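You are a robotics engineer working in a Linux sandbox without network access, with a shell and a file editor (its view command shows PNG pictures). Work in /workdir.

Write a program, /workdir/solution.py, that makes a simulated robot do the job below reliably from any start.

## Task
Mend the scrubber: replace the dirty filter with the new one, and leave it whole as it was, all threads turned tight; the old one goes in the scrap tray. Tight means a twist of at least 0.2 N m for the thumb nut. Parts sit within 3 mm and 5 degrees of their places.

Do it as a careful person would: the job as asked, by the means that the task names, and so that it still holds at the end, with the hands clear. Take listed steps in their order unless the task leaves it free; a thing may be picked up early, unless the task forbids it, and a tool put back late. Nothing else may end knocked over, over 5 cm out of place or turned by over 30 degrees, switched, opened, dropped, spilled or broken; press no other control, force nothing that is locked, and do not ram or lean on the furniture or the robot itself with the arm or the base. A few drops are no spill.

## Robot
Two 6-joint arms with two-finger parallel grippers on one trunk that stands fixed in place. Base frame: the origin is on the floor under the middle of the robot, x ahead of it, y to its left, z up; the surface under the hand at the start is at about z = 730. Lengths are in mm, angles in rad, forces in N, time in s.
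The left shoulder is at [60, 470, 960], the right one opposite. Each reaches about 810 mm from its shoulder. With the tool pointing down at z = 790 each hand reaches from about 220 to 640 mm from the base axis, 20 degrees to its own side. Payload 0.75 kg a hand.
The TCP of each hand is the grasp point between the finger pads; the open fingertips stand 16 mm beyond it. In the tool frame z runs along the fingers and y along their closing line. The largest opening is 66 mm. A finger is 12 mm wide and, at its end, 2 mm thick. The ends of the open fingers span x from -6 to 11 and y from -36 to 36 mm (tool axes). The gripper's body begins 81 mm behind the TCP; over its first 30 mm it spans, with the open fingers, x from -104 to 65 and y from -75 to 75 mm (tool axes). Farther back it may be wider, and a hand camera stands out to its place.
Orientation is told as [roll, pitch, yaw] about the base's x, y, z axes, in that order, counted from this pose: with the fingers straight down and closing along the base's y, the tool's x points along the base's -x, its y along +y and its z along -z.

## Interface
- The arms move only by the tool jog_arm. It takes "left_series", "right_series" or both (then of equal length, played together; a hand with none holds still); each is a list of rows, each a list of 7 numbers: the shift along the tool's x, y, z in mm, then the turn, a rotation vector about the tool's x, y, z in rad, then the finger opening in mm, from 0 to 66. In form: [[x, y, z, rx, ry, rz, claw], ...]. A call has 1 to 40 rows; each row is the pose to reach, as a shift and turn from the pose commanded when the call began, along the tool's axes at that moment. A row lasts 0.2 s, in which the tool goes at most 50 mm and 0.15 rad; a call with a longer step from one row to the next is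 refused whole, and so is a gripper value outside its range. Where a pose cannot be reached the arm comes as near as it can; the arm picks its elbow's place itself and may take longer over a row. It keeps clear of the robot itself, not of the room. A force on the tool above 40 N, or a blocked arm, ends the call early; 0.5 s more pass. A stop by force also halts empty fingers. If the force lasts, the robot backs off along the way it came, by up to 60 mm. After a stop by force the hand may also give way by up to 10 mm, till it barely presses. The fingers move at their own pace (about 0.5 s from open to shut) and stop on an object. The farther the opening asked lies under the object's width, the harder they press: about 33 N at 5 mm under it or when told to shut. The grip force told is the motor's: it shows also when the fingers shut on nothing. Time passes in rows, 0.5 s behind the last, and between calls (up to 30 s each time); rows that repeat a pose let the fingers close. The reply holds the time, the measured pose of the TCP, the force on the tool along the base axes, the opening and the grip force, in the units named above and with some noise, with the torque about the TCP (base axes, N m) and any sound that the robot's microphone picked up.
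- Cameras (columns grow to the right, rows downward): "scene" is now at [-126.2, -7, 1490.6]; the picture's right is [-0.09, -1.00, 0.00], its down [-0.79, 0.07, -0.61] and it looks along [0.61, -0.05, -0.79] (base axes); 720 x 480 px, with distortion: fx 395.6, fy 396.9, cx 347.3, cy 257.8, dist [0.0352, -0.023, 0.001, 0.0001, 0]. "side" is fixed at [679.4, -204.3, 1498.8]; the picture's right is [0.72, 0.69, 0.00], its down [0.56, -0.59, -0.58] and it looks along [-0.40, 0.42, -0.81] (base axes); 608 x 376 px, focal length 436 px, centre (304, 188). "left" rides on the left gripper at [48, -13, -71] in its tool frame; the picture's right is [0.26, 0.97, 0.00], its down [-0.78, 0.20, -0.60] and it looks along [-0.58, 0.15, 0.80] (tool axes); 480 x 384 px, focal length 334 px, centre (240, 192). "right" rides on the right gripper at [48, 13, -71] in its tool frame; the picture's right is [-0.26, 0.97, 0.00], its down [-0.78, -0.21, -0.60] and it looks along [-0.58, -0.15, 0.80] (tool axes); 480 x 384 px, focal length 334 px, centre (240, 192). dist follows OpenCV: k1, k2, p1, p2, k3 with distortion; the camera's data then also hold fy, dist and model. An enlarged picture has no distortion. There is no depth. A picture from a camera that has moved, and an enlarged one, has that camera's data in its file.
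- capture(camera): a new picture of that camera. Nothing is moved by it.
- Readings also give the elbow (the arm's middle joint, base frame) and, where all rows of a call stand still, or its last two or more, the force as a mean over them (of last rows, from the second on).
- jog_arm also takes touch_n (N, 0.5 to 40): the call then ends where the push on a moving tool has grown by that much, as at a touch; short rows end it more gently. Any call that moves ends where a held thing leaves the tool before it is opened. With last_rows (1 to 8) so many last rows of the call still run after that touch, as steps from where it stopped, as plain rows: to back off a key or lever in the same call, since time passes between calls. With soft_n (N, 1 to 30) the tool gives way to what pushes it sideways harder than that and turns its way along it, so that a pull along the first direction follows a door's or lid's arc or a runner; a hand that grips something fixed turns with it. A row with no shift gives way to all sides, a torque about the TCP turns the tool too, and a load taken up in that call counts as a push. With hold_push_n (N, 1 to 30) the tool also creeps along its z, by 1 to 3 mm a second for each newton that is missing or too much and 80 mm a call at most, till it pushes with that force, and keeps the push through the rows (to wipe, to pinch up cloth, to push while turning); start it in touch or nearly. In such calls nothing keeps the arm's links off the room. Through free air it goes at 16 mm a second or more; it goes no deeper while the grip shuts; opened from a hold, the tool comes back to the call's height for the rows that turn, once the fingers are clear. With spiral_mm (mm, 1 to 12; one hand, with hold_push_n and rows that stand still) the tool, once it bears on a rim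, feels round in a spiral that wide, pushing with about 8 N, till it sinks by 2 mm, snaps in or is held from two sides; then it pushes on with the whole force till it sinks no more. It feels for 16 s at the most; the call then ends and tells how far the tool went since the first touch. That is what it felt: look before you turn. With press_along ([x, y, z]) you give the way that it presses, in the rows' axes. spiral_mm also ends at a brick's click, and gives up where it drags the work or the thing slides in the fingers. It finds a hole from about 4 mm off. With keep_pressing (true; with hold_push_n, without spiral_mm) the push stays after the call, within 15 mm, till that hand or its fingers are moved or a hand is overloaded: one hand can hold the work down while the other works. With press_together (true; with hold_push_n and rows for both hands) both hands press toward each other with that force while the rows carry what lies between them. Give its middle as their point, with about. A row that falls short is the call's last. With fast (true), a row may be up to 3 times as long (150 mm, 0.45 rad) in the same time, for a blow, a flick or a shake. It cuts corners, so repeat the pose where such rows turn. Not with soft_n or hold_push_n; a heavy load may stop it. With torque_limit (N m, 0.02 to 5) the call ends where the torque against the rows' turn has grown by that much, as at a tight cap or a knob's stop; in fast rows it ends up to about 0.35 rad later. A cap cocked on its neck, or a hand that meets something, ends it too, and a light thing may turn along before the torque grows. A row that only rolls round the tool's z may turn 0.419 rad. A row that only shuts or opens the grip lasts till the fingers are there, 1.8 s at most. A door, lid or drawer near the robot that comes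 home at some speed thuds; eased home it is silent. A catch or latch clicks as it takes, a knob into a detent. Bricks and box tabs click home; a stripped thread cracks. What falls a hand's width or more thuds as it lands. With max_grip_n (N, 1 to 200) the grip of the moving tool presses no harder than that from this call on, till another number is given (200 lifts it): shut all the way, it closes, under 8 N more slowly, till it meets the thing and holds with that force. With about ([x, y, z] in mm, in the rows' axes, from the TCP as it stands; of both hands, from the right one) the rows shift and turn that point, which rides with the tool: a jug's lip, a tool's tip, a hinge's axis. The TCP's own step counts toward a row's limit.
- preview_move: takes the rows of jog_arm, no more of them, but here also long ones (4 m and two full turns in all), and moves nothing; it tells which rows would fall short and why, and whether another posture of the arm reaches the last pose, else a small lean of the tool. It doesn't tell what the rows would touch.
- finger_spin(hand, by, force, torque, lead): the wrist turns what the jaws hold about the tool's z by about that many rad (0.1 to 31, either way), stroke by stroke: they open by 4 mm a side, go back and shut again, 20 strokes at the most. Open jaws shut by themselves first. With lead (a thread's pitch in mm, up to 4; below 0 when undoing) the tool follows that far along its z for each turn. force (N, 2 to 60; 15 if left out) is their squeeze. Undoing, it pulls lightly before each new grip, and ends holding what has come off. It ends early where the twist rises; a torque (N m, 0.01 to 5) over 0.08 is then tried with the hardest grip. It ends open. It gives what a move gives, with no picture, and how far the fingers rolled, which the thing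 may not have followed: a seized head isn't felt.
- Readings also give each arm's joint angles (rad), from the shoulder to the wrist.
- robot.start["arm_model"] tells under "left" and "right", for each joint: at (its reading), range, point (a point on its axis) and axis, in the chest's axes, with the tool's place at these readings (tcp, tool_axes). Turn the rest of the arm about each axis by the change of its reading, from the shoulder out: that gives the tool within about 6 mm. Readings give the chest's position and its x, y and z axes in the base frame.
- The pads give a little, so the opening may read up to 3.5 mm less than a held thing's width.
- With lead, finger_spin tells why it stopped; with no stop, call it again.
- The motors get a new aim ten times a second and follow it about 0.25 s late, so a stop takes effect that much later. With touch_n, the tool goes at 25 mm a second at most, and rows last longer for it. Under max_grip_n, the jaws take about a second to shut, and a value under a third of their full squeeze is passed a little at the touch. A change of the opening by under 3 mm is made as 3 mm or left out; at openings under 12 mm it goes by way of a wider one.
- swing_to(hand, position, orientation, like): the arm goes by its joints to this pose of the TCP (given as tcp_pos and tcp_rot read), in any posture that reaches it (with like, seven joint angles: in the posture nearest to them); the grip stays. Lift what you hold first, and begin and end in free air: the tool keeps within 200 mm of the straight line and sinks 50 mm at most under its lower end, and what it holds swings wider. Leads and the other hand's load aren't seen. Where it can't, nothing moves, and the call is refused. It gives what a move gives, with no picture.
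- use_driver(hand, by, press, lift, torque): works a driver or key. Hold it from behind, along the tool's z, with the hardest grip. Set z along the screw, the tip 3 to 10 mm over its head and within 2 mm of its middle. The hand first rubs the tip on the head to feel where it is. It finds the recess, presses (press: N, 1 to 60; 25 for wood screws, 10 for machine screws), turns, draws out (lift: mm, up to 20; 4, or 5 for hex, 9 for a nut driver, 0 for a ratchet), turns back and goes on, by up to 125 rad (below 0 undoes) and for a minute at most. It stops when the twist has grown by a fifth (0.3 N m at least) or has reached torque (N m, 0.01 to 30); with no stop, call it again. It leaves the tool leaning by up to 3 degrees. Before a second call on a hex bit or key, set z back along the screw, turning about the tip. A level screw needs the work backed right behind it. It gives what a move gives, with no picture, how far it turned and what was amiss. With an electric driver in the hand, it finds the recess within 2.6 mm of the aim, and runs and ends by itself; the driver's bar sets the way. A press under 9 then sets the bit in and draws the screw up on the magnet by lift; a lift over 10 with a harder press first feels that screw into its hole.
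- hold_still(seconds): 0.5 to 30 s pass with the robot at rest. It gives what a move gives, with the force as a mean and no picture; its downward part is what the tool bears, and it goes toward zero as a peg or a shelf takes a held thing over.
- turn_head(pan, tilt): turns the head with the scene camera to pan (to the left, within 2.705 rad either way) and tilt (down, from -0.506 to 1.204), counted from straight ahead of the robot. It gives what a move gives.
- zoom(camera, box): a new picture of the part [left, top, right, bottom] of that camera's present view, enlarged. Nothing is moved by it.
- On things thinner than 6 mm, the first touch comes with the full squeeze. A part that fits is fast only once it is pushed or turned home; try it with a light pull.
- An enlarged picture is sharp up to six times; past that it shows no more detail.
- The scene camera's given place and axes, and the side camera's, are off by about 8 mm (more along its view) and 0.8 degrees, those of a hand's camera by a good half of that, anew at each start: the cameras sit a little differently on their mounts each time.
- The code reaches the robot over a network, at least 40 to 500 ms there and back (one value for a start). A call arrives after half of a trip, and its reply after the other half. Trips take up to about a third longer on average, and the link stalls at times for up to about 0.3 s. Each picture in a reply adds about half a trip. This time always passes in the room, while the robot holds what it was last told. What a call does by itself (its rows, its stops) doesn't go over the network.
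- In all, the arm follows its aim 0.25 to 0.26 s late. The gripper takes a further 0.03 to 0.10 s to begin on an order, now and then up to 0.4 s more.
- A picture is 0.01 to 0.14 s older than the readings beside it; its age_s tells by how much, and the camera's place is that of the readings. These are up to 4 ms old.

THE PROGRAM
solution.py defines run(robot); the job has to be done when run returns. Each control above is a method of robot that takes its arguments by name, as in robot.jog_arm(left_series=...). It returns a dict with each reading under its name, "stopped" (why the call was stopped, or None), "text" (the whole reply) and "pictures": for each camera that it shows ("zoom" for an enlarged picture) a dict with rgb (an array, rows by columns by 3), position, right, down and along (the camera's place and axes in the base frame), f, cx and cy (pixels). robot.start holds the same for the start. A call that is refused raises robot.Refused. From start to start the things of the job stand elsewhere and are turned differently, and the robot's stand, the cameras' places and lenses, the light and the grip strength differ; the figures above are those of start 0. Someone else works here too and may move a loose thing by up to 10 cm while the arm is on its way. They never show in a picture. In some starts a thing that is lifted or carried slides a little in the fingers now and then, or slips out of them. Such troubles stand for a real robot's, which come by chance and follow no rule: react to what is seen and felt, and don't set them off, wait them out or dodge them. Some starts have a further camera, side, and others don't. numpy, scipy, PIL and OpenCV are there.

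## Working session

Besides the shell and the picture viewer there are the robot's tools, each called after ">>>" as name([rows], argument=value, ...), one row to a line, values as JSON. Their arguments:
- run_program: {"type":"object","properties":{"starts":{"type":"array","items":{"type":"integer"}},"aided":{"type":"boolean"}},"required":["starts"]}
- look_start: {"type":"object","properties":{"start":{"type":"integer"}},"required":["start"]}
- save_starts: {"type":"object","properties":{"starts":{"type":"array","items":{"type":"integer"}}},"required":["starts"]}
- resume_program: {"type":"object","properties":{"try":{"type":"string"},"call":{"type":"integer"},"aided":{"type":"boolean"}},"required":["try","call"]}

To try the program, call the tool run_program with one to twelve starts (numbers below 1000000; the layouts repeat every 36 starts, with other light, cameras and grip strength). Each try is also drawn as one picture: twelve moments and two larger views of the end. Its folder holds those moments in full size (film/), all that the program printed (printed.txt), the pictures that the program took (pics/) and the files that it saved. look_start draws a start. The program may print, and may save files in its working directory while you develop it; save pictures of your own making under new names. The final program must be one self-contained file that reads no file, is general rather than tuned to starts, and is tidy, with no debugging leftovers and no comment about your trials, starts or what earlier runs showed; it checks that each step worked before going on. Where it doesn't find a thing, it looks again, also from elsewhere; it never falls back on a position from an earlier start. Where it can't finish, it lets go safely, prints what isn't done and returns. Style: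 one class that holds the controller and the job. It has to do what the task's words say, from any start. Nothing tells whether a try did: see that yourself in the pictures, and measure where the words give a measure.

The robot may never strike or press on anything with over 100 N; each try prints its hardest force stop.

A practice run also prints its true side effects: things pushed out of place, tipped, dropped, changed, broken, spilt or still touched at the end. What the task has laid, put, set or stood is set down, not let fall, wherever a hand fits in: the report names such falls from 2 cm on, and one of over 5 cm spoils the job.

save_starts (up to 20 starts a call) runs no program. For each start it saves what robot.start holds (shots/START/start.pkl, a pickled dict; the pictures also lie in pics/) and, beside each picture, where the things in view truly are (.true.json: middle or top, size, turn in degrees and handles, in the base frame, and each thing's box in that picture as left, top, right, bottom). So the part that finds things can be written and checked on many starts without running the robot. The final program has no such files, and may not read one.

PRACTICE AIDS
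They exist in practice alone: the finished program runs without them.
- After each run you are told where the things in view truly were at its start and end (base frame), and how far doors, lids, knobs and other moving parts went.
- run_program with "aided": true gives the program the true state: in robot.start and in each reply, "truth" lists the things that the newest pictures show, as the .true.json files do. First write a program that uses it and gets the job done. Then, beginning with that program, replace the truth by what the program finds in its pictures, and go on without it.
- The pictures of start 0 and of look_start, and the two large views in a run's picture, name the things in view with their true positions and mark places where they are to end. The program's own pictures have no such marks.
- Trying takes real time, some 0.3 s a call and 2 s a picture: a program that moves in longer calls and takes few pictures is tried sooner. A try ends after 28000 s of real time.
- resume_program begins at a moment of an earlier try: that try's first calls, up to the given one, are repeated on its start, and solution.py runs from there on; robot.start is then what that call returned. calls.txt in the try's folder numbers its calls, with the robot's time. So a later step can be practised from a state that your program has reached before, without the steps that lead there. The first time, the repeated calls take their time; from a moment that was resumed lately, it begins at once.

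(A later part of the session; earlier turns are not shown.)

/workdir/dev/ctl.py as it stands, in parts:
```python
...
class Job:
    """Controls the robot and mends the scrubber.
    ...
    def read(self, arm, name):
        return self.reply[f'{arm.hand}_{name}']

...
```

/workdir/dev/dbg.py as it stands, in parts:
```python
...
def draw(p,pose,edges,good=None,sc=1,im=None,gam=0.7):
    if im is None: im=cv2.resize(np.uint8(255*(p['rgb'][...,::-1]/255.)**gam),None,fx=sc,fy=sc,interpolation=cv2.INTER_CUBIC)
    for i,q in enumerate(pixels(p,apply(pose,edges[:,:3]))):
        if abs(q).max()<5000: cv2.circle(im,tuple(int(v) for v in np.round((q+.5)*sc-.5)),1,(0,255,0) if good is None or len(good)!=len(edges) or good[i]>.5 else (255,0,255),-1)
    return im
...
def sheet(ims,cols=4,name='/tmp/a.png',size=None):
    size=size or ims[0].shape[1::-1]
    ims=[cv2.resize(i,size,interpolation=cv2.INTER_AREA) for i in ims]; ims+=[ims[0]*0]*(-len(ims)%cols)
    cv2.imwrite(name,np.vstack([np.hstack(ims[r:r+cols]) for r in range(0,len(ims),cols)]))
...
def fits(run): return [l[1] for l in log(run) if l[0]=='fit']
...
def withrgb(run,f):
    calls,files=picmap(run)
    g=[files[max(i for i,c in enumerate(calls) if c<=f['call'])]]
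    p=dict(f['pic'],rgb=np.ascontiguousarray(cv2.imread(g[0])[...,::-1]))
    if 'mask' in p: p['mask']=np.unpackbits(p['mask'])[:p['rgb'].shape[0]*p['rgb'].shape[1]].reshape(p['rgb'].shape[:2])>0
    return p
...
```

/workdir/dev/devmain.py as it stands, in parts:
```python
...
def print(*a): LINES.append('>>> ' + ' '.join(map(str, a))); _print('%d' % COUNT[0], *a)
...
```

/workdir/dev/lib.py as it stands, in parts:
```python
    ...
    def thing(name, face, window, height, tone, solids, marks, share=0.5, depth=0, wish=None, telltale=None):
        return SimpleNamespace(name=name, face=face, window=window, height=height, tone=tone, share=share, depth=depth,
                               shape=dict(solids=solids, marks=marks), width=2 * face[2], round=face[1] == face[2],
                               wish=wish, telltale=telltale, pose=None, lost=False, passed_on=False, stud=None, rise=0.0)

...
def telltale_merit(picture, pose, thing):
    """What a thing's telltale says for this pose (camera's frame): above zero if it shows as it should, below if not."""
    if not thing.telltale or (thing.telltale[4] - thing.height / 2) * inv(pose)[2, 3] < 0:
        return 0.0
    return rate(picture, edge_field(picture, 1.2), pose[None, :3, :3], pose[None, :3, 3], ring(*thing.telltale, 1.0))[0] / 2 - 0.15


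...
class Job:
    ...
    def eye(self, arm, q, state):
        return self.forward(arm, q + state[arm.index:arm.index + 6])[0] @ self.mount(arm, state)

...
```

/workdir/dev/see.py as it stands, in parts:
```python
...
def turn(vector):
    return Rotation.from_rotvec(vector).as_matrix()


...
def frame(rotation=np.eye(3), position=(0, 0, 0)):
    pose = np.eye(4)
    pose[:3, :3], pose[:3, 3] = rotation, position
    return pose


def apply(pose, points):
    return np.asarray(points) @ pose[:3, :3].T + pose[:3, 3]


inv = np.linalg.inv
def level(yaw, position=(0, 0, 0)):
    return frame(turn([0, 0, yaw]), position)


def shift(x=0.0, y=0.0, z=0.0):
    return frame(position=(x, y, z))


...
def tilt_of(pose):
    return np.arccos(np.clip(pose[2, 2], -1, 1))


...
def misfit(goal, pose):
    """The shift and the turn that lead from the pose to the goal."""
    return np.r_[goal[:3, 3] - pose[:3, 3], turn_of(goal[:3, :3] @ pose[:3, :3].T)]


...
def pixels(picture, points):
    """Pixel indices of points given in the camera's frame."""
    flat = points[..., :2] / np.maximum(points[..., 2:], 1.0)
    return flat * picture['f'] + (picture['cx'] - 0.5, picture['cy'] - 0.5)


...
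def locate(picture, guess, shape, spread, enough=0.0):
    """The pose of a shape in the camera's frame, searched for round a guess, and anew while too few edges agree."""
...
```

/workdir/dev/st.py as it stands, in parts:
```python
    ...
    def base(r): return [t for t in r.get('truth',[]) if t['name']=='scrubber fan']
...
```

```bash
cd /workdir/dev; cat > t23.py <<'E'
import re,glob,pickle,sys
import numpy as np
np.set_printoptions(precision=1,suppress=True,linewidth=200)
for run in sorted(glob.glob('../runs/03[023]_*')):
    T=open(run+'/trace.txt').read().split('\n')
    L=[l for l in pickle.load(open(run+'/log.pkl','rb')) if l[0]!='fit']
    step=0;out=[]
    for i,l in enumerate(T):
        m=re.match(r'\d+ t\d+ ===== (\d+)',l)
        if m:
            step=int(m[1])
            if step>=9: out.append('|')
        if step>=9 and ' dab ' in l:
            n=int(l.split()[0]); h=float(l.split()[-1]) if ' h ' in l else None
            tr=L[n-1][2].get('truth') or []
            nuts=[t for t in tr if t['name']=='thumb nut']; base=[t for t in tr if t['name'] in('scrubber fan',)]
            s=[x for x in T[i+1:i+5] if ' sight ' in x]
            if not s or not nuts or not base: out.append('?');continue
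            v=np.array(s[0].split('[')[-1].strip(' ]').split(),float)
            b=np.array(base[0]['centre'])+[0,36 if step==9 else -36,0]
            nut=min(nuts,key=lambda t:np.linalg.norm(np.array(t['centre'])-b))
            d=np.array(nut['centre'])-b
            out.append('(%.0f,%.0f t%.0f: raw %.1f seen %.1f off %.1f)'%(np.hypot(*d[:2]),d[2]-14,nut['tilt'],h,v[2],np.hypot(abs(v[0])-36,v[1])))
    print(run[8:],' '.join(out[:16]))
E
python t23.py; python - <<'E'
import pickle
L=pickle.load(open('/workdir/runs/033_start171/log.pkl','rb'))
L=[l for l in L if l[0]!='fit']
print([t for t in L[705][2]['truth'] if t['name']=='thumb nut'])
E
```

```text
030_start142 
030_start143 | (5,9 t1: raw 6.4 seen 6.8 off 4.4) (1,9 t1: raw 7.8 seen 6.6 off 1.6) (0,6 t0: raw 3.9 seen 4.1 off 1.3) | (5,9 t1: raw 8.8 seen 8.3 off 4.8) (1,6 t0: raw 5.4 seen 5.6 off 0.4) |
030_start144 | (4,9 t0: raw 7.0 seen 6.3 off 4.8) (1,6 t0: raw 5.8 seen 6.0 off 0.6) | (5,9 t2: raw 7.4 seen 7.2 off 5.2) (1,6 t0: raw 5.5 seen 5.4 off 0.5) |
030_start145 | (4,9 t0: raw 7.4 seen 7.9 off 4.1) (0,6 t0: raw 5.6 seen 5.2 off 0.6) | (5,9 t1: raw 7.7 seen 7.3 off 4.9) (1,6 t0: raw 5.5 seen 4.7 off 0.9) |
030_start146 | (5,9 t0: raw 7.7 seen 7.1 off 5.2) (3,9 t2: raw 7.5 seen 7.4 off 2.8) (3,8 t6: raw 6.8 seen 6.6 off 2.8) (1,6 t0: raw 4.5 seen 4.8 off 1.3) | (5,9 t1: raw 5.4 seen 6.2 off 4.2) (3,9 t0: raw 8.2 seen 7.2 off 1.7) (1,6 t0: raw 4.7 seen 5.0 off 1.1) |
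030_start147 | (4,9 t1: raw 7.8 seen 7.8 off 4.3) (0,6 t0: raw 5.5 seen 5.9 off 1.1) | (5,9 t1: raw 6.6 seen 8.0 off 4.2) (1,6 t0: raw 5.4 seen 5.4 off 1.2) |
030_start148 | (4,9 t0: raw 8.3 seen 7.1 off 4.3) (1,6 t0: raw 5.7 seen 5.0 off 0.9) | (6,9 t1: raw 6.9 seen 6.9 off 5.0) (0,8 t2: raw 7.3 seen 7.1 off 1.1) (1,6 t0: raw 5.4 seen 5.7 off 1.0) |
030_start149 | (4,9 t2: raw 7.0 seen 7.0 off 3.9) (1,6 t0: raw 5.2 seen 5.1 off 0.7) | (5,9 t1: raw 8.0 seen 7.9 off 4.4) (1,7 t0: raw 5.9 seen 5.8 off 0.4) |
030_start150 | (4,9 t0: raw 7.9 seen 7.1 off 4.8) (3,9 t1: raw 7.9 seen 8.1 off 2.8) (1,6 t0: raw 5.8 seen 5.5 off 0.6) | | | | | | | |
030_start151 | (4,9 t1: raw 8.2 seen 7.0 off 4.7) (1,7 t1: raw 5.9 seen 6.0 off 0.8) | (4,9 t1: raw 7.5 seen 7.7 off 4.8) (0,8 t1: raw 7.0 seen 7.3 off 0.9) (0,6 t0: raw 5.6 seen 5.8 off 1.2)
030_start152 
030_start153 | (3,9 t1: raw 6.4 seen 7.5 off 3.9) (1,6 t0: raw 5.8 seen 5.8 off 0.8) | (5,9 t1: raw 6.3 seen 6.3 off 5.8) (1,6 t0: raw 5.5 seen 6.1 off 0.8) | | |
032_start154 | (2,9 t2: raw 4.8 seen 5.5 off 4.3) (1,7 t0: raw 5.7 seen 5.2 off 1.0) | (6,9 t1: raw 8.8 seen 9.2 off 4.3) (1,9 t2: raw 8.3 seen 8.1 off 1.2) (0,6 t0: raw 5.3 seen 5.2 off 0.6) |
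032_start155 | (5,9 t2: raw 8.5 seen 8.8 off 4.5) (1,6 t0: raw 5.9 seen 6.0 off 0.8) | (4,9 t1: raw 9.1 seen 9.1 off 3.8) (0,6 t0: raw 5.8 seen 5.6 off 0.6) |
032_start156 | (6,9 t1: raw 8.5 seen 7.3 off 5.3) (1,6 t1: raw 5.5 seen 5.8 off 1.1) | (5,9 t1: raw 7.3 seen 8.5 off 4.5) (1,6 t0: raw 5.5 seen 5.4 off 0.8) |
032_start157 
032_start158 | (5,9 t3: raw 5.8 seen 6.7 off 4.9) (2,9 t2: raw 8.6 seen 8.6 off 3.0) (0,6 t0: raw 5.6 seen 5.7 off 0.2) | (6,9 t1: raw 8.1 seen 8.5 off 5.0) (1,7 t0: raw 5.8 seen 5.6 off 0.8) |
032_start159 | (5,9 t1: raw 7.3 seen 7.5 off 5.0) (1,6 t0: raw 5.7 seen 5.6 off 2.0) | (5,9 t1: raw 8.1 seen 9.2 off 4.7) (1,6 t0: raw 5.6 seen 5.8 off 0.2) |
032_start160 | (4,9 t1: raw 6.7 seen 6.9 off 3.9) (1,7 t0: raw 5.6 seen 5.7 off 0.7) | (4,9 t3: raw 9.0 seen 9.0 off 3.1) ? | | (4,9 t2: raw 7.5 seen 8.5 off 3.8) (0,6 t0: raw 5.5 seen 5.6 off 0.1) |
032_start161 | (4,9 t2: raw 8.1 seen 8.2 off 4.3) (1,6 t0: raw 5.2 seen 4.8 off 0.7) | (4,9 t1: raw 9.2 seen 9.4 off 3.9) (1,6 t0: raw 5.8 seen 5.4 off 0.2) |
032_start162 | (4,9 t0: raw 7.7 seen 8.2 off 3.3) (2,9 t1: raw 8.0 seen 8.0 off 1.2) (3,9 t2: raw 7.5 seen 7.4 off 2.4) (0,6 t0: raw 5.2 seen 5.1 off 2.4) | (4,9 t1: raw 7.9 seen 7.4 off 3.4) (1,7 t1: raw 6.3 seen 6.2 off 1.1) |
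032_start163 | (5,9 t1: raw 6.8 seen 7.1 off 6.1) (4,9 t1: raw 7.5 seen 7.7 off 2.8) (4,9 t2: raw 7.9 seen 7.8 off 3.5) (1,6 t0: raw 5.2 seen 5.2 off 0.7) | (4,9 t2: raw 8.6 seen 8.9 off 4.1) (1,6 t0: raw 5.5 seen 5.5 off 1.0) |
032_start164 | (4,9 t1: raw 9.1 seen 8.9 off 3.9) (4,9 t1: raw 8.0 seen 7.8 off 3.4) (1,6 t0: raw 5.4 seen 5.4 off 0.4) | (6,9 t2: raw 8.0 seen 8.4 off 5.4) (1,6 t0: raw 5.1 seen 5.2 off 1.4) |
032_start165 | (7,9 t1: raw 7.5 seen 7.5 off 5.7) (1,6 t0: raw 5.6 seen 5.6 off 0.5) | (4,9 t2: raw 6.3 seen 6.4 off 3.5) (1,7 t1: raw 6.1 seen 5.8 off 0.9) |
033_start157 | (5,9 t0: raw 7.9 seen 7.0 off 4.2) (1,9 t1: raw 7.8 seen 7.6 off 2.2) (2,9 t1: raw 7.9 seen 7.8 off 2.9) (1,6 t0: raw 5.3 seen 5.4 off 0.9) | (4,9 t1: raw 8.0 seen 8.6 off 2.9) (0,6 t0: raw 5.2 seen 5.1 off 0.5) |
033_start166 | (4,9 t0: raw 7.8 seen 8.0 off 4.3) (1,6 t0: raw 5.4 seen 5.4 off 1.4) | (4,9 t2: raw 8.3 seen 9.6 off 3.6) (1,6 t0: raw 5.7 seen 5.5 off 0.5) |
033_start167 | (4,9 t1: raw 7.9 seen 7.9 off 2.9) (1,6 t0: raw 5.6 seen 5.4 off 0.7) | (5,9 t0: raw 7.5 seen 7.5 off 4.2) (0,6 t0: raw 5.5 seen 6.0 off 1.5) |
033_start168 | (4,9 t0: raw 8.3 seen 7.5 off 3.7) (2,9 t0: raw 7.7 seen 8.1 off 1.7) (3,9 t1: raw 8.0 seen 8.2 off 2.8) (1,6 t0: raw 5.7 seen 5.7 off 1.3) | (3,9 t1: raw 7.1 seen 8.0 off 4.3) (0,6 t0: raw 5.6 seen 5.5 off 0.9) |
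033_start169 
033_start170 | (5,9 t1: raw 7.6 seen 7.7 off 4.4) (1,7 t0: raw 5.8 seen 5.7 off 0.5) | (5,9 t1: raw 8.1 seen 8.4 off 4.4) (1,6 t0: raw 5.4 seen 5.4 off 1.1) |
033_start171 | (6,9 t0: raw 6.7 seen 6.7 off 4.7) (1,6 t0: raw 5.6 seen 5.7 off 0.3) | (5,8 t5: raw 8.1 seen 9.1 off 4.2) (1,6 t0: raw 7.3 seen 7.1 off 1.0) (1,6 t0: raw 7.0 seen 6.9 off 0.9) (1,6 t0: raw 6.7 seen 6.7 off 0.8) (0,6 t0: raw 7.1 seen 6.6 off 0.8) (2,7 t3: raw 13.6 seen 13.6 off 1.9) ? | (16,0 t1: raw 4.5 seen 5.3 off 4.0) (16,0 t1: raw 8.2 seen 8.2 off 1.8) (19,0 t1: raw 8.1 seen 8.1 off 1.1) (17,0 t1: raw 8.1 seen 8.1 off 1.2)
033_start172 | (4,9 t0: raw 8.4 seen 7.9 off 3.0) (1,6 t0: raw 5.7 seen 5.2 off 0.7) | (4,9 t2: raw 7.6 seen 8.8 off 4.9) (0,6 t0: raw 5.8 seen 5.9 off 0.6) |
033_start173 | (6,9 t1: raw 7.9 seen 7.8 off 4.4) (3,9 t1: raw 8.2 seen 8.2 off 1.3) (1,6 t0: raw 5.6 seen 5.4 off 2.0) | (6,9 t2: raw 9.2 seen 8.9 off 5.1) (1,6 t0: raw 5.5 seen 5.1 off 1.0) |
033_start174 | (3,9 t0: raw 7.2 seen 6.7 off 3.5) (2,9 t0: raw 7.9 seen 7.7 off 1.7) (1,6 t0: raw 5.2 seen 5.6 off 1.5) | (4,9 t1: raw 7.1 seen 7.9 off 4.2) (1,6 t0: raw 5.3 seen 4.6 off 1.0) |
033_start175 | (4,9 t1: raw 8.1 seen 7.6 off 3.5) (2,9 t2: raw 8.1 seen 8.1 off 1.8) (3,9 t1: raw 8.1 seen 8.0 off 2.2) (2,9 t1: raw 7.6 seen 7.6 off 1.7) (3,9 t1: raw 8.0 seen 8.0 off 2.8) (0,6 t0: raw 5.3 seen 5.1 off 1.0) | | (4,9 t1: raw 8.1 seen 8.6 off 3.3) (0,6 t0: raw 5.3 seen 5.1 off 0.8) |
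033_start176 | (5,9 t0: raw 9.5 seen 9.3 off 4.5) (2,9 t1: raw 8.2 seen 8.3 off 1.0) (3,9 t2: raw 8.4 seen 8.3 off 2.4) (1,6 t0: raw 5.8 seen 5.7 off 2.0) | ? | (4,9 t2: raw 8.6 seen 9.0 off 4.9) (1,9 t3: raw 8.3 seen 8.3 off 1.5) (1,6 t0: raw 5.7 seen 5.7 off 1.2) |
[{'name': 'thumb nut', 'centre': [431.0, 71.0, 829.0], 'size': [26.0, 26.0, 13.0], 'yaw': 115.0, 'tilt': 0, 'foot_top_z': [823.0, 836.0]}, {'name': 'thumb nut', 'centre': [428.0, -4.0, 837.0], 'size': [26.0, 26.0, 13.0], 'yaw': 94.0, 'tilt': 5, 'foot_top_z': [830.0, 845.0]}]
```

```bash
cd /workdir/dev; ls ../runs/033_start169/pics | grep png | sed -n '30,45p' | tr '\n' ' '; tail -n +1 dbg.py | head -60; sed -n '/^RESUME/,$p' ../runs/031_start3/solution.py | head -50
```

```text
178_left.png 180_left.png 183_left.png 185_zoom.png 186_zoom.png 188_left.png 191_left.png 193_left.png 195_left.png 198_left.png 200_left.png 202_left.png 204_left.png 207_left.png 209_left.png 211_left.png from lib import *
import pickle,glob
np.set_printoptions(precision=2,suppress=True,linewidth=200)
def draw(p,pose,edges,good=None,sc=1,im=None,gam=0.7):
    if im is None: im=cv2.resize(np.uint8(255*(p['rgb'][...,::-1]/255.)**gam),None,fx=sc,fy=sc,interpolation=cv2.INTER_CUBIC)
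    for i,q in enumerate(pixels(p,apply(pose,edges[:,:3]))):
        if abs(q).max()<5000: cv2.circle(im,tuple(int(v) for v in np.round((q+.5)*sc-.5)),1,(0,255,0) if good is None or len(good)!=len(edges) or good[i]>.5 else (255,0,255),-1)
    return im
def rectify(p,pose,z=0,s=8,a=56,b=36,gam=0.7):
    X,Y=np.meshgrid(np.arange(-a,a,1/s),np.arange(b,-b,-1/s))
    u=pixels(p,apply(pose,np.stack([X,Y,z+0*X],-1))).astype(np.float32)
    return np.uint8(255*(cv2.remap(np.ascontiguousarray(p['rgb'][...,::-1]),u,None,cv2.INTER_CUBIC)/255.)**gam)
def sheet(ims,cols=4,name='/tmp/a.png',size=None):
    size=size or ims[0].shape[1::-1]
    ims=[cv2.resize(i,size,interpolation=cv2.INTER_AREA) for i in ims]; ims+=[ims[0]*0]*(-len(ims)%cols)
    cv2.imwrite(name,np.vstack([np.hstack(ims[r:r+cols]) for r in range(0,len(ims),cols)]))
def log(run): return pickle.load(open(glob.glob('/workdir/runs/%s*/log.pkl'%run)[0],'rb'))
def fits(run): return [l[1] for l in log(run) if l[0]=='fit']
def show(run,ids,cols=3,sc=1.3,name='/tmp/a.png'):
    F=fits(run); ims=[]
    for i in ids:
        f=F[i]; im=draw(withrgb(run,f),f['fit']['pose'],f['fit']['edges'],f['fit']['good'],sc); cv2.putText(im,'#%d %.2f'%(i,f['fit']['share']),(5,20),0,.7,(0,255,255),2); ims.append(im)
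    sheet(ims,cols,name)
import functools,os
@functools.lru_cache(None)
def picmap(run):
    d=glob.glob('/workdir/runs/%s*'%run)[0]
    files=sorted([g for g in glob.glob(d+'/pics/*.png') if not os.path.basename(g).startswith('000')],key=lambda g:int(os.path.basename(g).split('_')[0]))
    L=[l for l in log(run) if l[0]!='fit']
    first=min([l[1]['call'] for l in log(run) if l[0]=='fit' ][:1])
    calls=[i+1 for i,l in enumerate(L) if l[0] in('capture','zoom')]
    off=first-[c for c in calls][0] if first>20 else 0
    return [c+off for c in calls],files[-len(calls):]
def withrgb(run,f):
    calls,files=picmap(run)
    g=[files[max(i for i,c in enumerate(calls) if c<=f['call'])]]
    p=dict(f['pic'],rgb=np.ascontiguousarray(cv2.imread(g[0])[...,::-1]))
    if 'mask' in p: p['mask']=np.unpackbits(p['mask'])[:p['rgb'].shape[0]*p['rgb'].shape[1]].reshape(p['rgb'].shape[:2])>0
    return p
def crop(run,ids,sc=4,half=75,cols=3,name='/tmp/a.png'):
    F=fits(run); ims=[]
    for i in ids:
        f=F[i]; p=withrgb(run,f); im=draw(p,f['fit']['pose'],f['fit']['edges'],f['fit']['good'],sc)
        c=(pixels(p,apply(f['fit']['pose'],[0,0,8]))*sc).astype(int); h=half*sc
        im=cv2.copyMakeBorder(im,h,h,h,h,0)[c[1]:c[1]+2*h,c[0]:c[0]+2*h].copy()
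        cv2.putText(im,'#%d %.2f'%(i,f['fit']['share']),(5,20),0,.7,(0,255,255),2); ims.append(im)
    sheet(ims,cols,name)
if __name__=='__main__':
    import sys; ids=[int(a) for a in sys.argv[2:]]; show(sys.argv[1],ids,3 if len(ids)>4 else 2,1.2 if len(ids)>4 else 1.6)
RESUME, FIRST, LAST, CAP = None, 0, 99, 1100
import copy
def mirrored(t):
    h=t.height
    return dict(solids=[(*s[:4],h-s[5],h-s[4]) for s in t.shape['solids']],marks=[(*m[:4],h-m[4]) for m in t.shape['marks']])
def x_steps(self):
    left,right=self.nuts; key=int(sum(self.robot.start['left_tcp_pos'])*10)
    rng=np.random.default_rng(key); done=set()
    def once(name,f):
        def g():
            if name not in done: done.add(name); f()
        return g
    def unseat():
        arm,hold=self.left,hanging(0,(0,0,30+TIP)); pose=self.scrubber.pose
        self.open_for(arm,self.fan); self.travel(arm,pose@shift(z=100)@hold); self.settle(arm,pose@shift(z=70)@hold,1.5,4)
        self.move(arm,pose@shift(z=2)@hold,pace=5,touch_n=25); self.grip(arm,0); t=self.tool(arm)
        a=rng.uniform(0,6.3); off=level(rng.uniform(-.1,.1),(6*np.cos(a),6*np.sin(a),0))
        goal=pose@off@inv(pose)@t
        self.move(arm,shift(z=14)@t,shift(z=14)@goal,shift(z=0)@goal,pace=4); self.bear(arm,0.5); self.grip(arm,arm.opening); self.move(arm,shift(z=100)@self.tool(arm),pace=6)
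        self.say('UNSEATED')
    def again(): self.say('AGAIN',self.sight_again())
    def updown():
        self.reach_nut(right,-STROKE); self.loosen(right); self.turn_back(right,-STROKE)
        while right.rise<4.5: self.stroke(right,5); self.turn_back(right,-STROKE if right.rise<4.5 else STROKE)
    def overturn(t):
        def f():
            shape,tell=t.shape,t.telltale; t.shape=mirrored(t); t.pose=t.pose@lying(t,2); t.telltale=None
            try: self.set_aside(self.pick(t))
            finally: t.shape,t.telltale=shape,tell
            t.lost=True; self.say('OVERTURNED')
        return f
    def aside(t): return lambda: self.set_aside(self.take(t))
    S=[('find',self.prepare)]
    if key%3:
        S+=[('unseat',once('u1',unseat)),('again',again),('unseat',once('u2',unseat)),('again',again),('up',once('up',updown)),('down',lambda:self.fasten(right,STUD)),
            ('off',aside(right)),('overturn',once('o',overturn(right))),('back',aside(right))]
    else:
        S+=[('off',aside(left)),('off',aside(right)),('fan',aside(self.fan)),('overturn',once('o',overturn(self.fan))),('back',aside(self.fan))]
    return S
Job.steps=x_steps
```

```bash
cd /workdir/dev; python - <<'E'
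from dbg import *
run='033_start169'
F=fits(run)
ims=[]
for i in (40,46,50,54,58):
    p=withrgb(run,F[i]); ims.append(cv2.resize(p['rgb'][...,::-1],None,fx=1.3,fy=1.3,interpolation=cv2.INTER_CUBIC))
sheet(ims,3)
E
```

```text
(no output)
```

View /tmp/a.png

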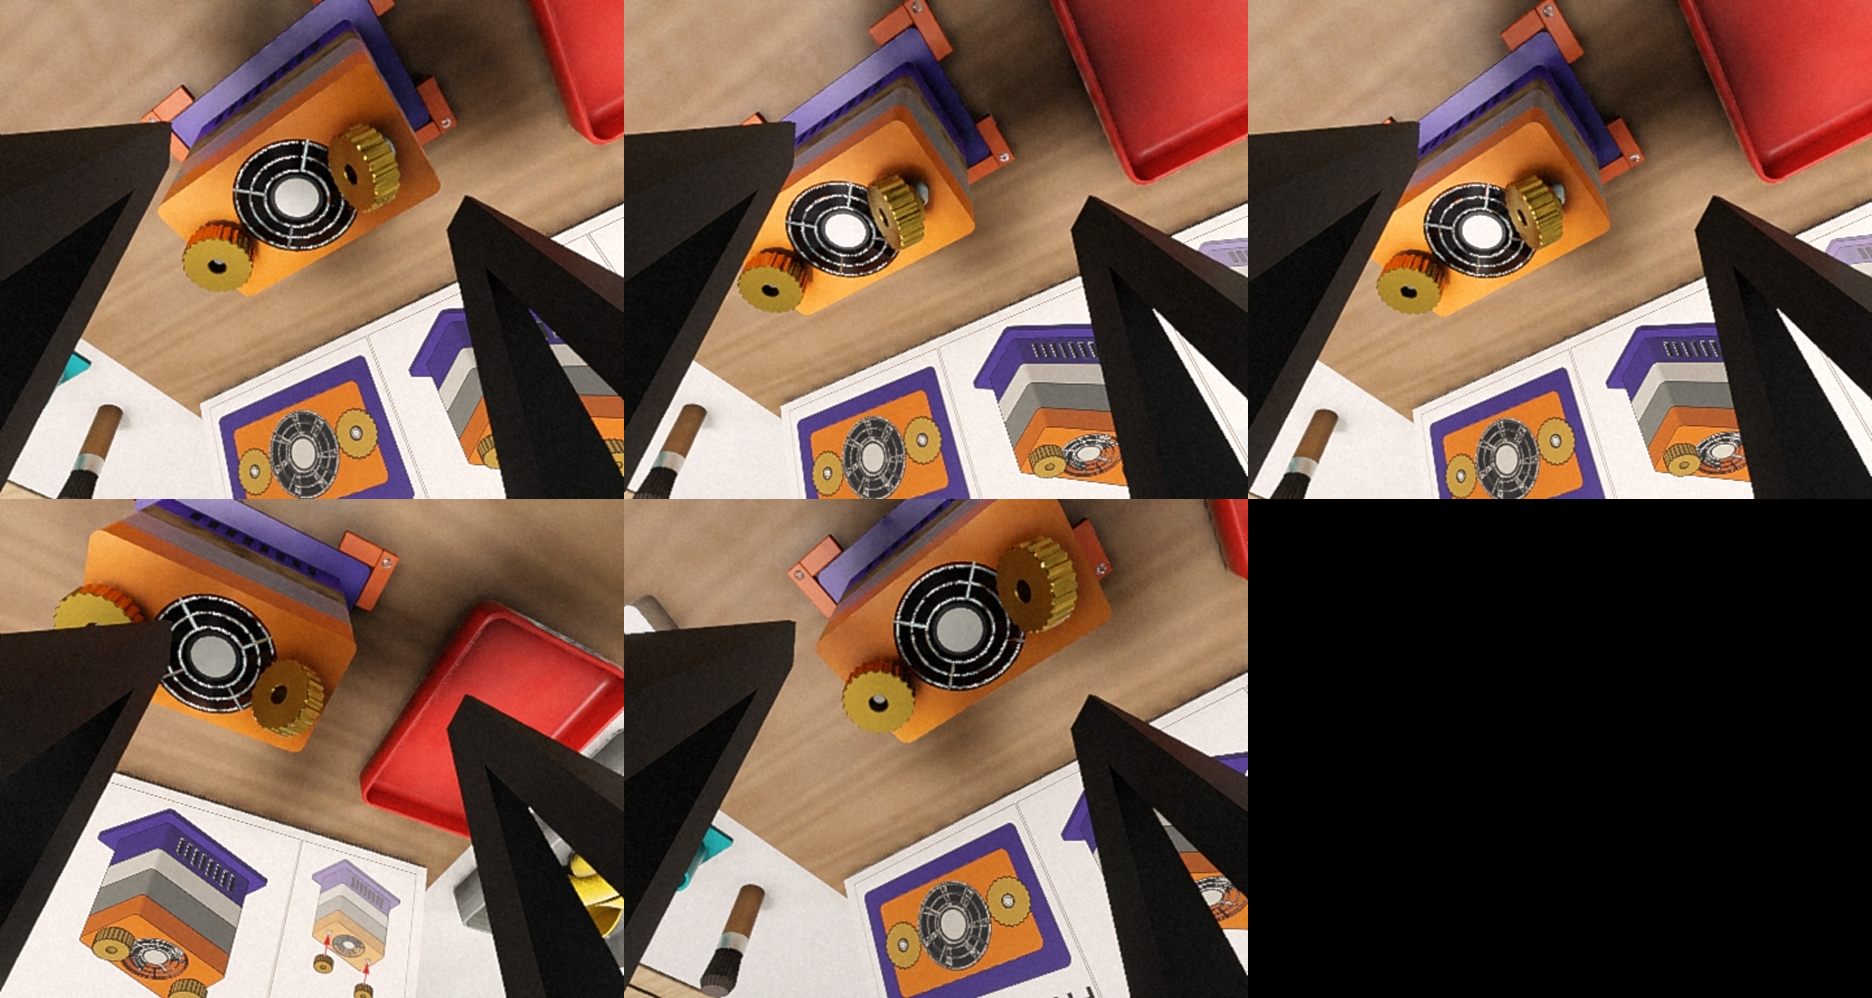

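```bash
cd /workdir/dev; cat > t24.py <<'E'
from dbg import *
import time
run='033_start169'
F=fits(run)
c,d=pickle.load(open('../runs/%s/ck_1_143.pkl'%run,'rb'))
j=Job.__new__(Job); vars(j).update(d)
nut=j.nuts[0]
def lying2(thing,q):
    a=q*np.pi/2
    return frame(turn([0,a,0]),(0,0,thing.face[1]*np.sin(a)+thing.height/2*np.cos(a)**2))@shift(z=-thing.height/2)
ims=[]
for i in (46,50,54,58):
    p=withrgb(run,F[i]); t=time.time(); R=[]
    place=level(0,(421.1,67.7,822.4))
    for q in (0,0.35,0.65,1,1.35,1.65,2):
        for yaw in np.arange(0,6.2 if q%2 else .1,np.pi/6):
            g=inv(p['eye'])@place@level(yaw)@lying2(nut,q)
            sp=np.array((4,5,4,0.2,0.2,0.001))
            f=locate(p,g,nut.shape,sp,0)
            P=p['eye']@f.pose
            R.append((f.share,telltale_merit(p,f.pose,nut),np.square(misfit(inv(g)@f.pose,np.eye(4))/sp)[:5].sum(),q,np.degrees(yaw),apply(P,(0,0,6.5)),np.degrees(tilt_of(P)),np.degrees(np.arctan2(P[1,2],P[0,2])),f))
    R.sort(key=lambda r:-r[0])
    print(i,time.time()-t)
    for r in R[:7]: print('  %.2f %.2f %.0f q%.2f y%.0f %s t%.0f az%.0f'%r[:8])
    f=R[0][-1]; im=draw(p,f.pose,f.edges,f.good,4); c=(pixels(p,apply(f.pose,[0,0,8]))*4).astype(int); h=240
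    ims.append(cv2.copyMakeBorder(im,h,h,h,h,0)[c[1]:c[1]+2*h,c[0]:c[0]+2*h].copy())
sheet(ims,4)
E
ls ../runs/033_start169/*.pkl; python t24.py
```

```text
../runs/033_start169/ck_0_0.pkl
../runs/033_start169/ck_1_143.pkl
../runs/033_start169/ck_1_19.pkl
../runs/033_start169/log.pkl
46 6.630389451980591
  0.72 0.00 11 q0.65 y0 [432.11  70.66 841.93] t58 az-0
  0.71 0.00 0 q0.65 y240 [421.9   66.6  836.27] t60 az-114
  0.64 0.00 5 q1.35 y90 [420.18  63.67 839.  ] t120 az67
  0.62 -0.01 20 q1.00 y30 [420.67  63.22 838.06] t120 az66
  0.54 -0.08 0 q1.65 y180 [419.48  68.13 834.61] t142 az-175
  0.54 0.00 1 q0.35 y0 [421.41  66.25 831.86] t32 az15
  0.53 -0.03 2 q1.35 y300 [421.83  65.99 829.88] t129 az-63
50 5.36062479019165
  0.71 0.00 11 q0.65 y0 [432.39  69.72 841.01] t57 az-0
  0.66 0.00 0 q0.65 y240 [421.63  66.49 836.58] t60 az-114
  0.57 -0.10 0 q1.35 y180 [420.91  67.1  833.47] t119 az179
  0.55 0.00 0 q0.35 y120 [420.64  68.24 833.05] t31 az129
  0.53 0.00 12 q1.00 y90 [423.73  79.85 828.37] t102 az90
  0.51 -0.07 5 q1.35 y90 [420.24  63.3  838.5 ] t120 az67
  0.51 -0.08 1 q1.65 y300 [420.18  68.87 833.09] t145 az-44
54 5.253087520599365
  0.67 0.00 12 q1.00 y270 [421.85  66.05 835.47] t60 az-113
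  0.67 0.00 0 q0.65 y240 [422.41  66.15 834.44] t59 az-115
  0.66 0.00 17 q0.65 y330 [430.54  61.09 841.39] t55 az-0
  0.66 0.00 10 q0.65 y0 [430.45  61.03 841.5 ] t55 az-0
  0.66 0.00 4 q0.65 y270 [421.93  66.03 835.07] t58 az-113
  0.65 0.00 7 q1.00 y240 [422.2   66.14 835.24] t61 az-115
  0.64 0.00 14 q1.00 y210 [423.08  65.78 834.26] t59 az-121
58 6.300184488296509
  0.67 0.00 19 q0.65 y330 [433.43  65.33 842.91] t62 az-0
  0.63 0.00 17 q0.65 y0 [433.56  58.58 842.67] t62 az-1
  0.62 0.00 16 q0.65 y300 [422.31  66.86 834.22] t59 az-112
  0.61 0.00 4 q0.65 y270 [422.41  66.76 834.11] t58 az-113
  0.60 0.00 0 q0.65 y240 [422.6   66.69 833.64] t58 az-114
  0.59 0.00 11 q1.00 y270 [421.66  66.68 837.35] t62 az-114
  0.57 0.00 15 q1.00 y210 [421.85  66.56 836.99] t62 az-116
```

View /tmp/a.png

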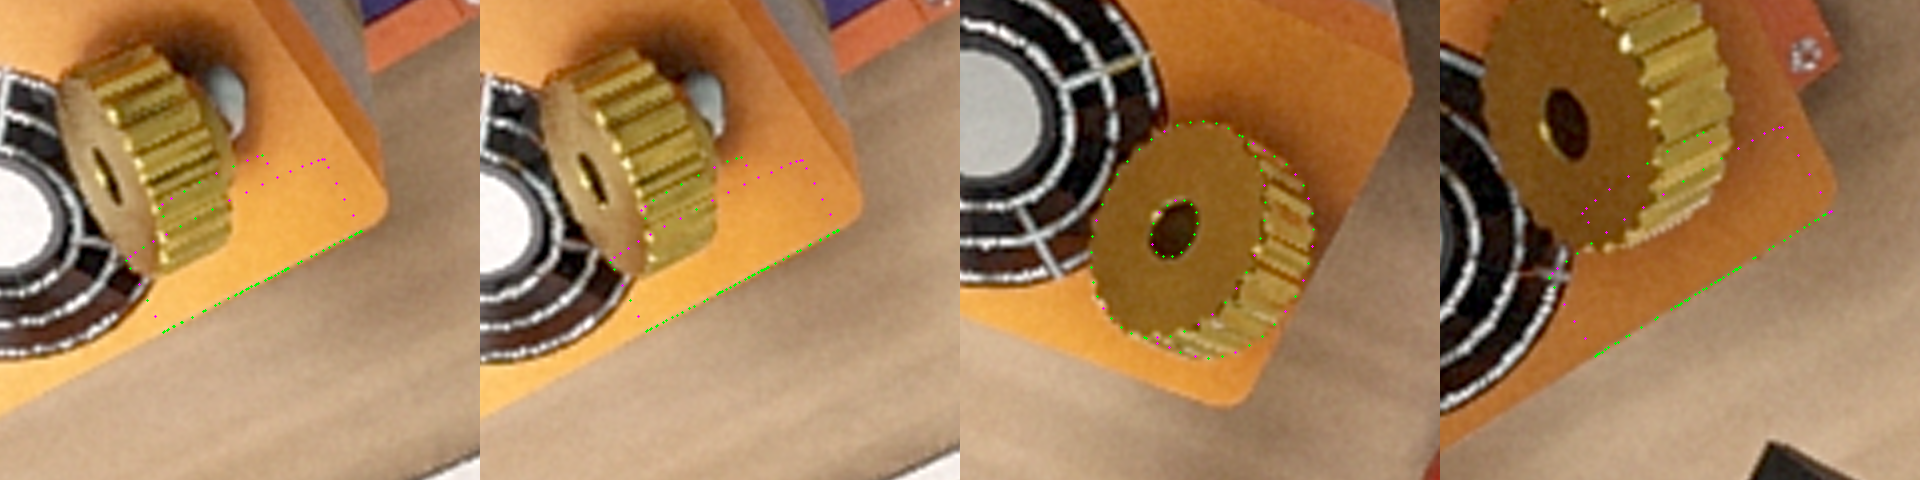

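```bash
cd /workdir/runs; for r in 032_* 033_*; do [ $r = 033_start171 ] && continue; grep -H "sight left False\|sight right False" $r/trace.txt | cut -c1-170; done | head -40; grep -c "sight left" 033_start170/trace.txt; cd ../dev; sed -n 1,200p ../runs/031_start4/trace.txt | grep -v "settle\|roll" | cut -c1-170 | sed -n 8,60p
```

```text
65
16 t32 sight right True #6 0.77 [ 1.6 -0.1  0.1 -0.1 -0.5 -0.1] s2 [437.1  38.3 738.9] -89.9 [ 12  20 -34 -19 -20 -10] 
18 t37 spots scrubber 0.28 [444.4  43.4 736. ] y-90 t0.0; 0.04 [577.  -81.7 738.9] y-90 t0.0
19 t37 spots scrubber 0.23 [439.1  31.7 736.1] y-90 t0.0; 0.06 [ 536.3 -128.5  740.2] y-90 t0.0
19 t37 ===== 1 unseat
24 t51 move  [438.3  35.8 791.9] [-1.2  2.5 -4.7  0.6  0.2  0.3] [2.2, -2.1, 1.8]
26 t55 move  [436.7  36.1 791.7] [ 5.5  2.6 -0.2 -0.2 -0.2  1.1] [-1.1, -4.2, 9.3]
29 t61 move  [441.4  41.9 886.6] [ 0.  -3.1  5.2 -0.7 -0.3 -0.3] [4.7, -4.9, -1.4]
29 t61 UNSEATED
29 t61 ===== 2 again
31 t63 sight left True #12 0.77 [-0.1  0.2  0.3  0.1  0.1  0.1] s0 [437.   38.3 739. ] -89.7 [ 23  12 -14 -80 -24  15] 
31 t63 AGAIN True
31 t63 ===== 3 unseat
38 t76 move  [438.7  36.4 792.1] [-1.7  1.8 -4.8  0.5  0.5  0.1] [1.0, -1.3, 2.0]
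40 t80    TRUE base 429,36,787,-90,1; nut 429,73,830,-90,1 429,1,831,-90,1
40 t80 move  [435.6  36.2 792.8] [-3.4 -4.6 -1.5 -0.6  0.2 -0.8] [1.9, 1.9, 6.9]
42 t82    TRUE base 430,35,785,-90,0; nut 430,71,829,-90,0 430,-1,829,-90,0
43 t86 move  [432.2  32.  888.5] [ 0.6  0.7  3.6 -0.3 -0.1 -0.1] [-0.9, 1.0, -2.7]
43 t86 UNSEATED
43 t86 ===== 4 again
45 t88 sight left True #14 0.76 [-0.1 -0.   0.   0.  -0.  -0.4] s1 [437.1  38.4 738.9] -90.0 [ 23  13 -14 -80 -24  15] 
45 t88 AGAIN True
45 t88 ===== 5 up
47 t95 sight left True #15 0.77 [-0.7 -0.4 -0.4  0.1 -0.1 -0.1] s1 [436.5  39.3 739. ] -90.1 [ 23   9 -10 -80 -25  14] 
50 t97 sight left True #16 0.77 [-0.2 -0.1  0.3  0.1 -0.1 -0. ] s0 [436.3  39.6 739.1] -90.1 [ 23   9  -9 -79 -25  13] 
51 t97 sight left True #17 0.77 [ 0. -0. -0.  0. -0. -0.] s0 [436.3  39.6 739.1] -90.1 [ 23   9  -8 -79 -25  13] 
51 t97 rise -0.08 exp 0.00 #18 0.61 [ 0.1  0.1 -0.1  0.  -0.1 -0. ]
57 t104    TRUE nut 430,-1,829,-40,0
61 t108 lift 2 -1.0
63 t109 sight left True #19 0.79 [-0.1 -0.2 -0.   0.  -0.1 -0. ] s0 [436.1  39.7 739.2] -90.2 [ 23   8  -8 -80 -25  13] 
63 t109 rise 0.99 exp 0.14 #20 0.54 [ 0.1  0.6  0.8 -0.1  0.1 -0. ]
76 t125    TRUE nut 430,0,830,-87,0
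80 t129 lift 2 1.1
82 t132 sight left True #21 0.78 [-0.4 -0.  -0.1  0.   0.  -0.3] s1 [436.1  39.9 739.2] -90.4 [ 23   9  -8 -79 -25  13] 
82 t132 rise 0.21 exp 1.02 #22 0.52 [-0.2 -0.1 -0.8  0.   0.   0. ]
99 t152    TRUE nut 430,0,831,-134,0
102 t155 lift 1 1.7
104 t159 sight left True #23 0.79 [ 0.3  0.1  0.   0.  -0.  -0.4] s1 [436.2  39.8 739.2] -90.7 [ 23   9  -8 -79 -25  13] 
104 t159 rise 1.52 exp 1.89 #24 0.55 [ 0.1 -0.  -0.4 -0.  -0.  -0. ]
113 t171    TRUE nut 430,-1,832,-180,0
116 t174 lift 1 13.2
118 t177 sight left True #25 0.79 [ 0.5  0.5 -0.   0.1 -0.   0.2] s1 [436.3  39.5 739.4] -90.5 [ 23   8  -7 -79 -25  14] 
118 t177 rise 1.51 exp 2.76 #26 0.63 [ 0.1  0.2 -1.3 -0.1  0.1 -0. ]
125 t187    TRUE nut 430,-1,833,135,0
128 t190 lift 1 0.2
130 t194 sight left True #27 0.79 [ 0.   0.3 -0.1 -0.   0.   0.6] s3 [436.4  39.4 739.4] -90.1 [ 23   8  -7 -79 -25  13] 
130 t194 rise 3.03 exp 3.63 #28 0.60 [ 0.   0.1 -0.6 -0.  -0.   0. ]
136 t202    TRUE nut 430,-1,834,88,0
140 t206 lift 2 1.1
142 t207 sight left True #29 0.76 [ 0.3 -0.5 -0.2 -0.1 -0.1  0.6] s3 [436.2  39.3 739.3] -89.6 [ 23   8  -7 -80 -25  15] 
142 t207 rise 3.82 exp 4.51 #30 0.58 [-0.2 -0.1 -0.7  0.  -0.1 -0. ]
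142 t207 ===== 6 down
144 t208 sight left True #31 0.79 [ 0.  -0.1 -0.2 -0.1  0.   0.1] s0 [436.3  39.2 739.3] -89.5 [ 23   8  -7 -80 -25  15] 
146 t210 sight left True #32 0.77 [ 0.2 -0.1  0.1 -0.  -0.1  0.1] s0 [436.3  39.1 739.3] -89.5 [ 23   8  -8 -80 -25  15] 
```

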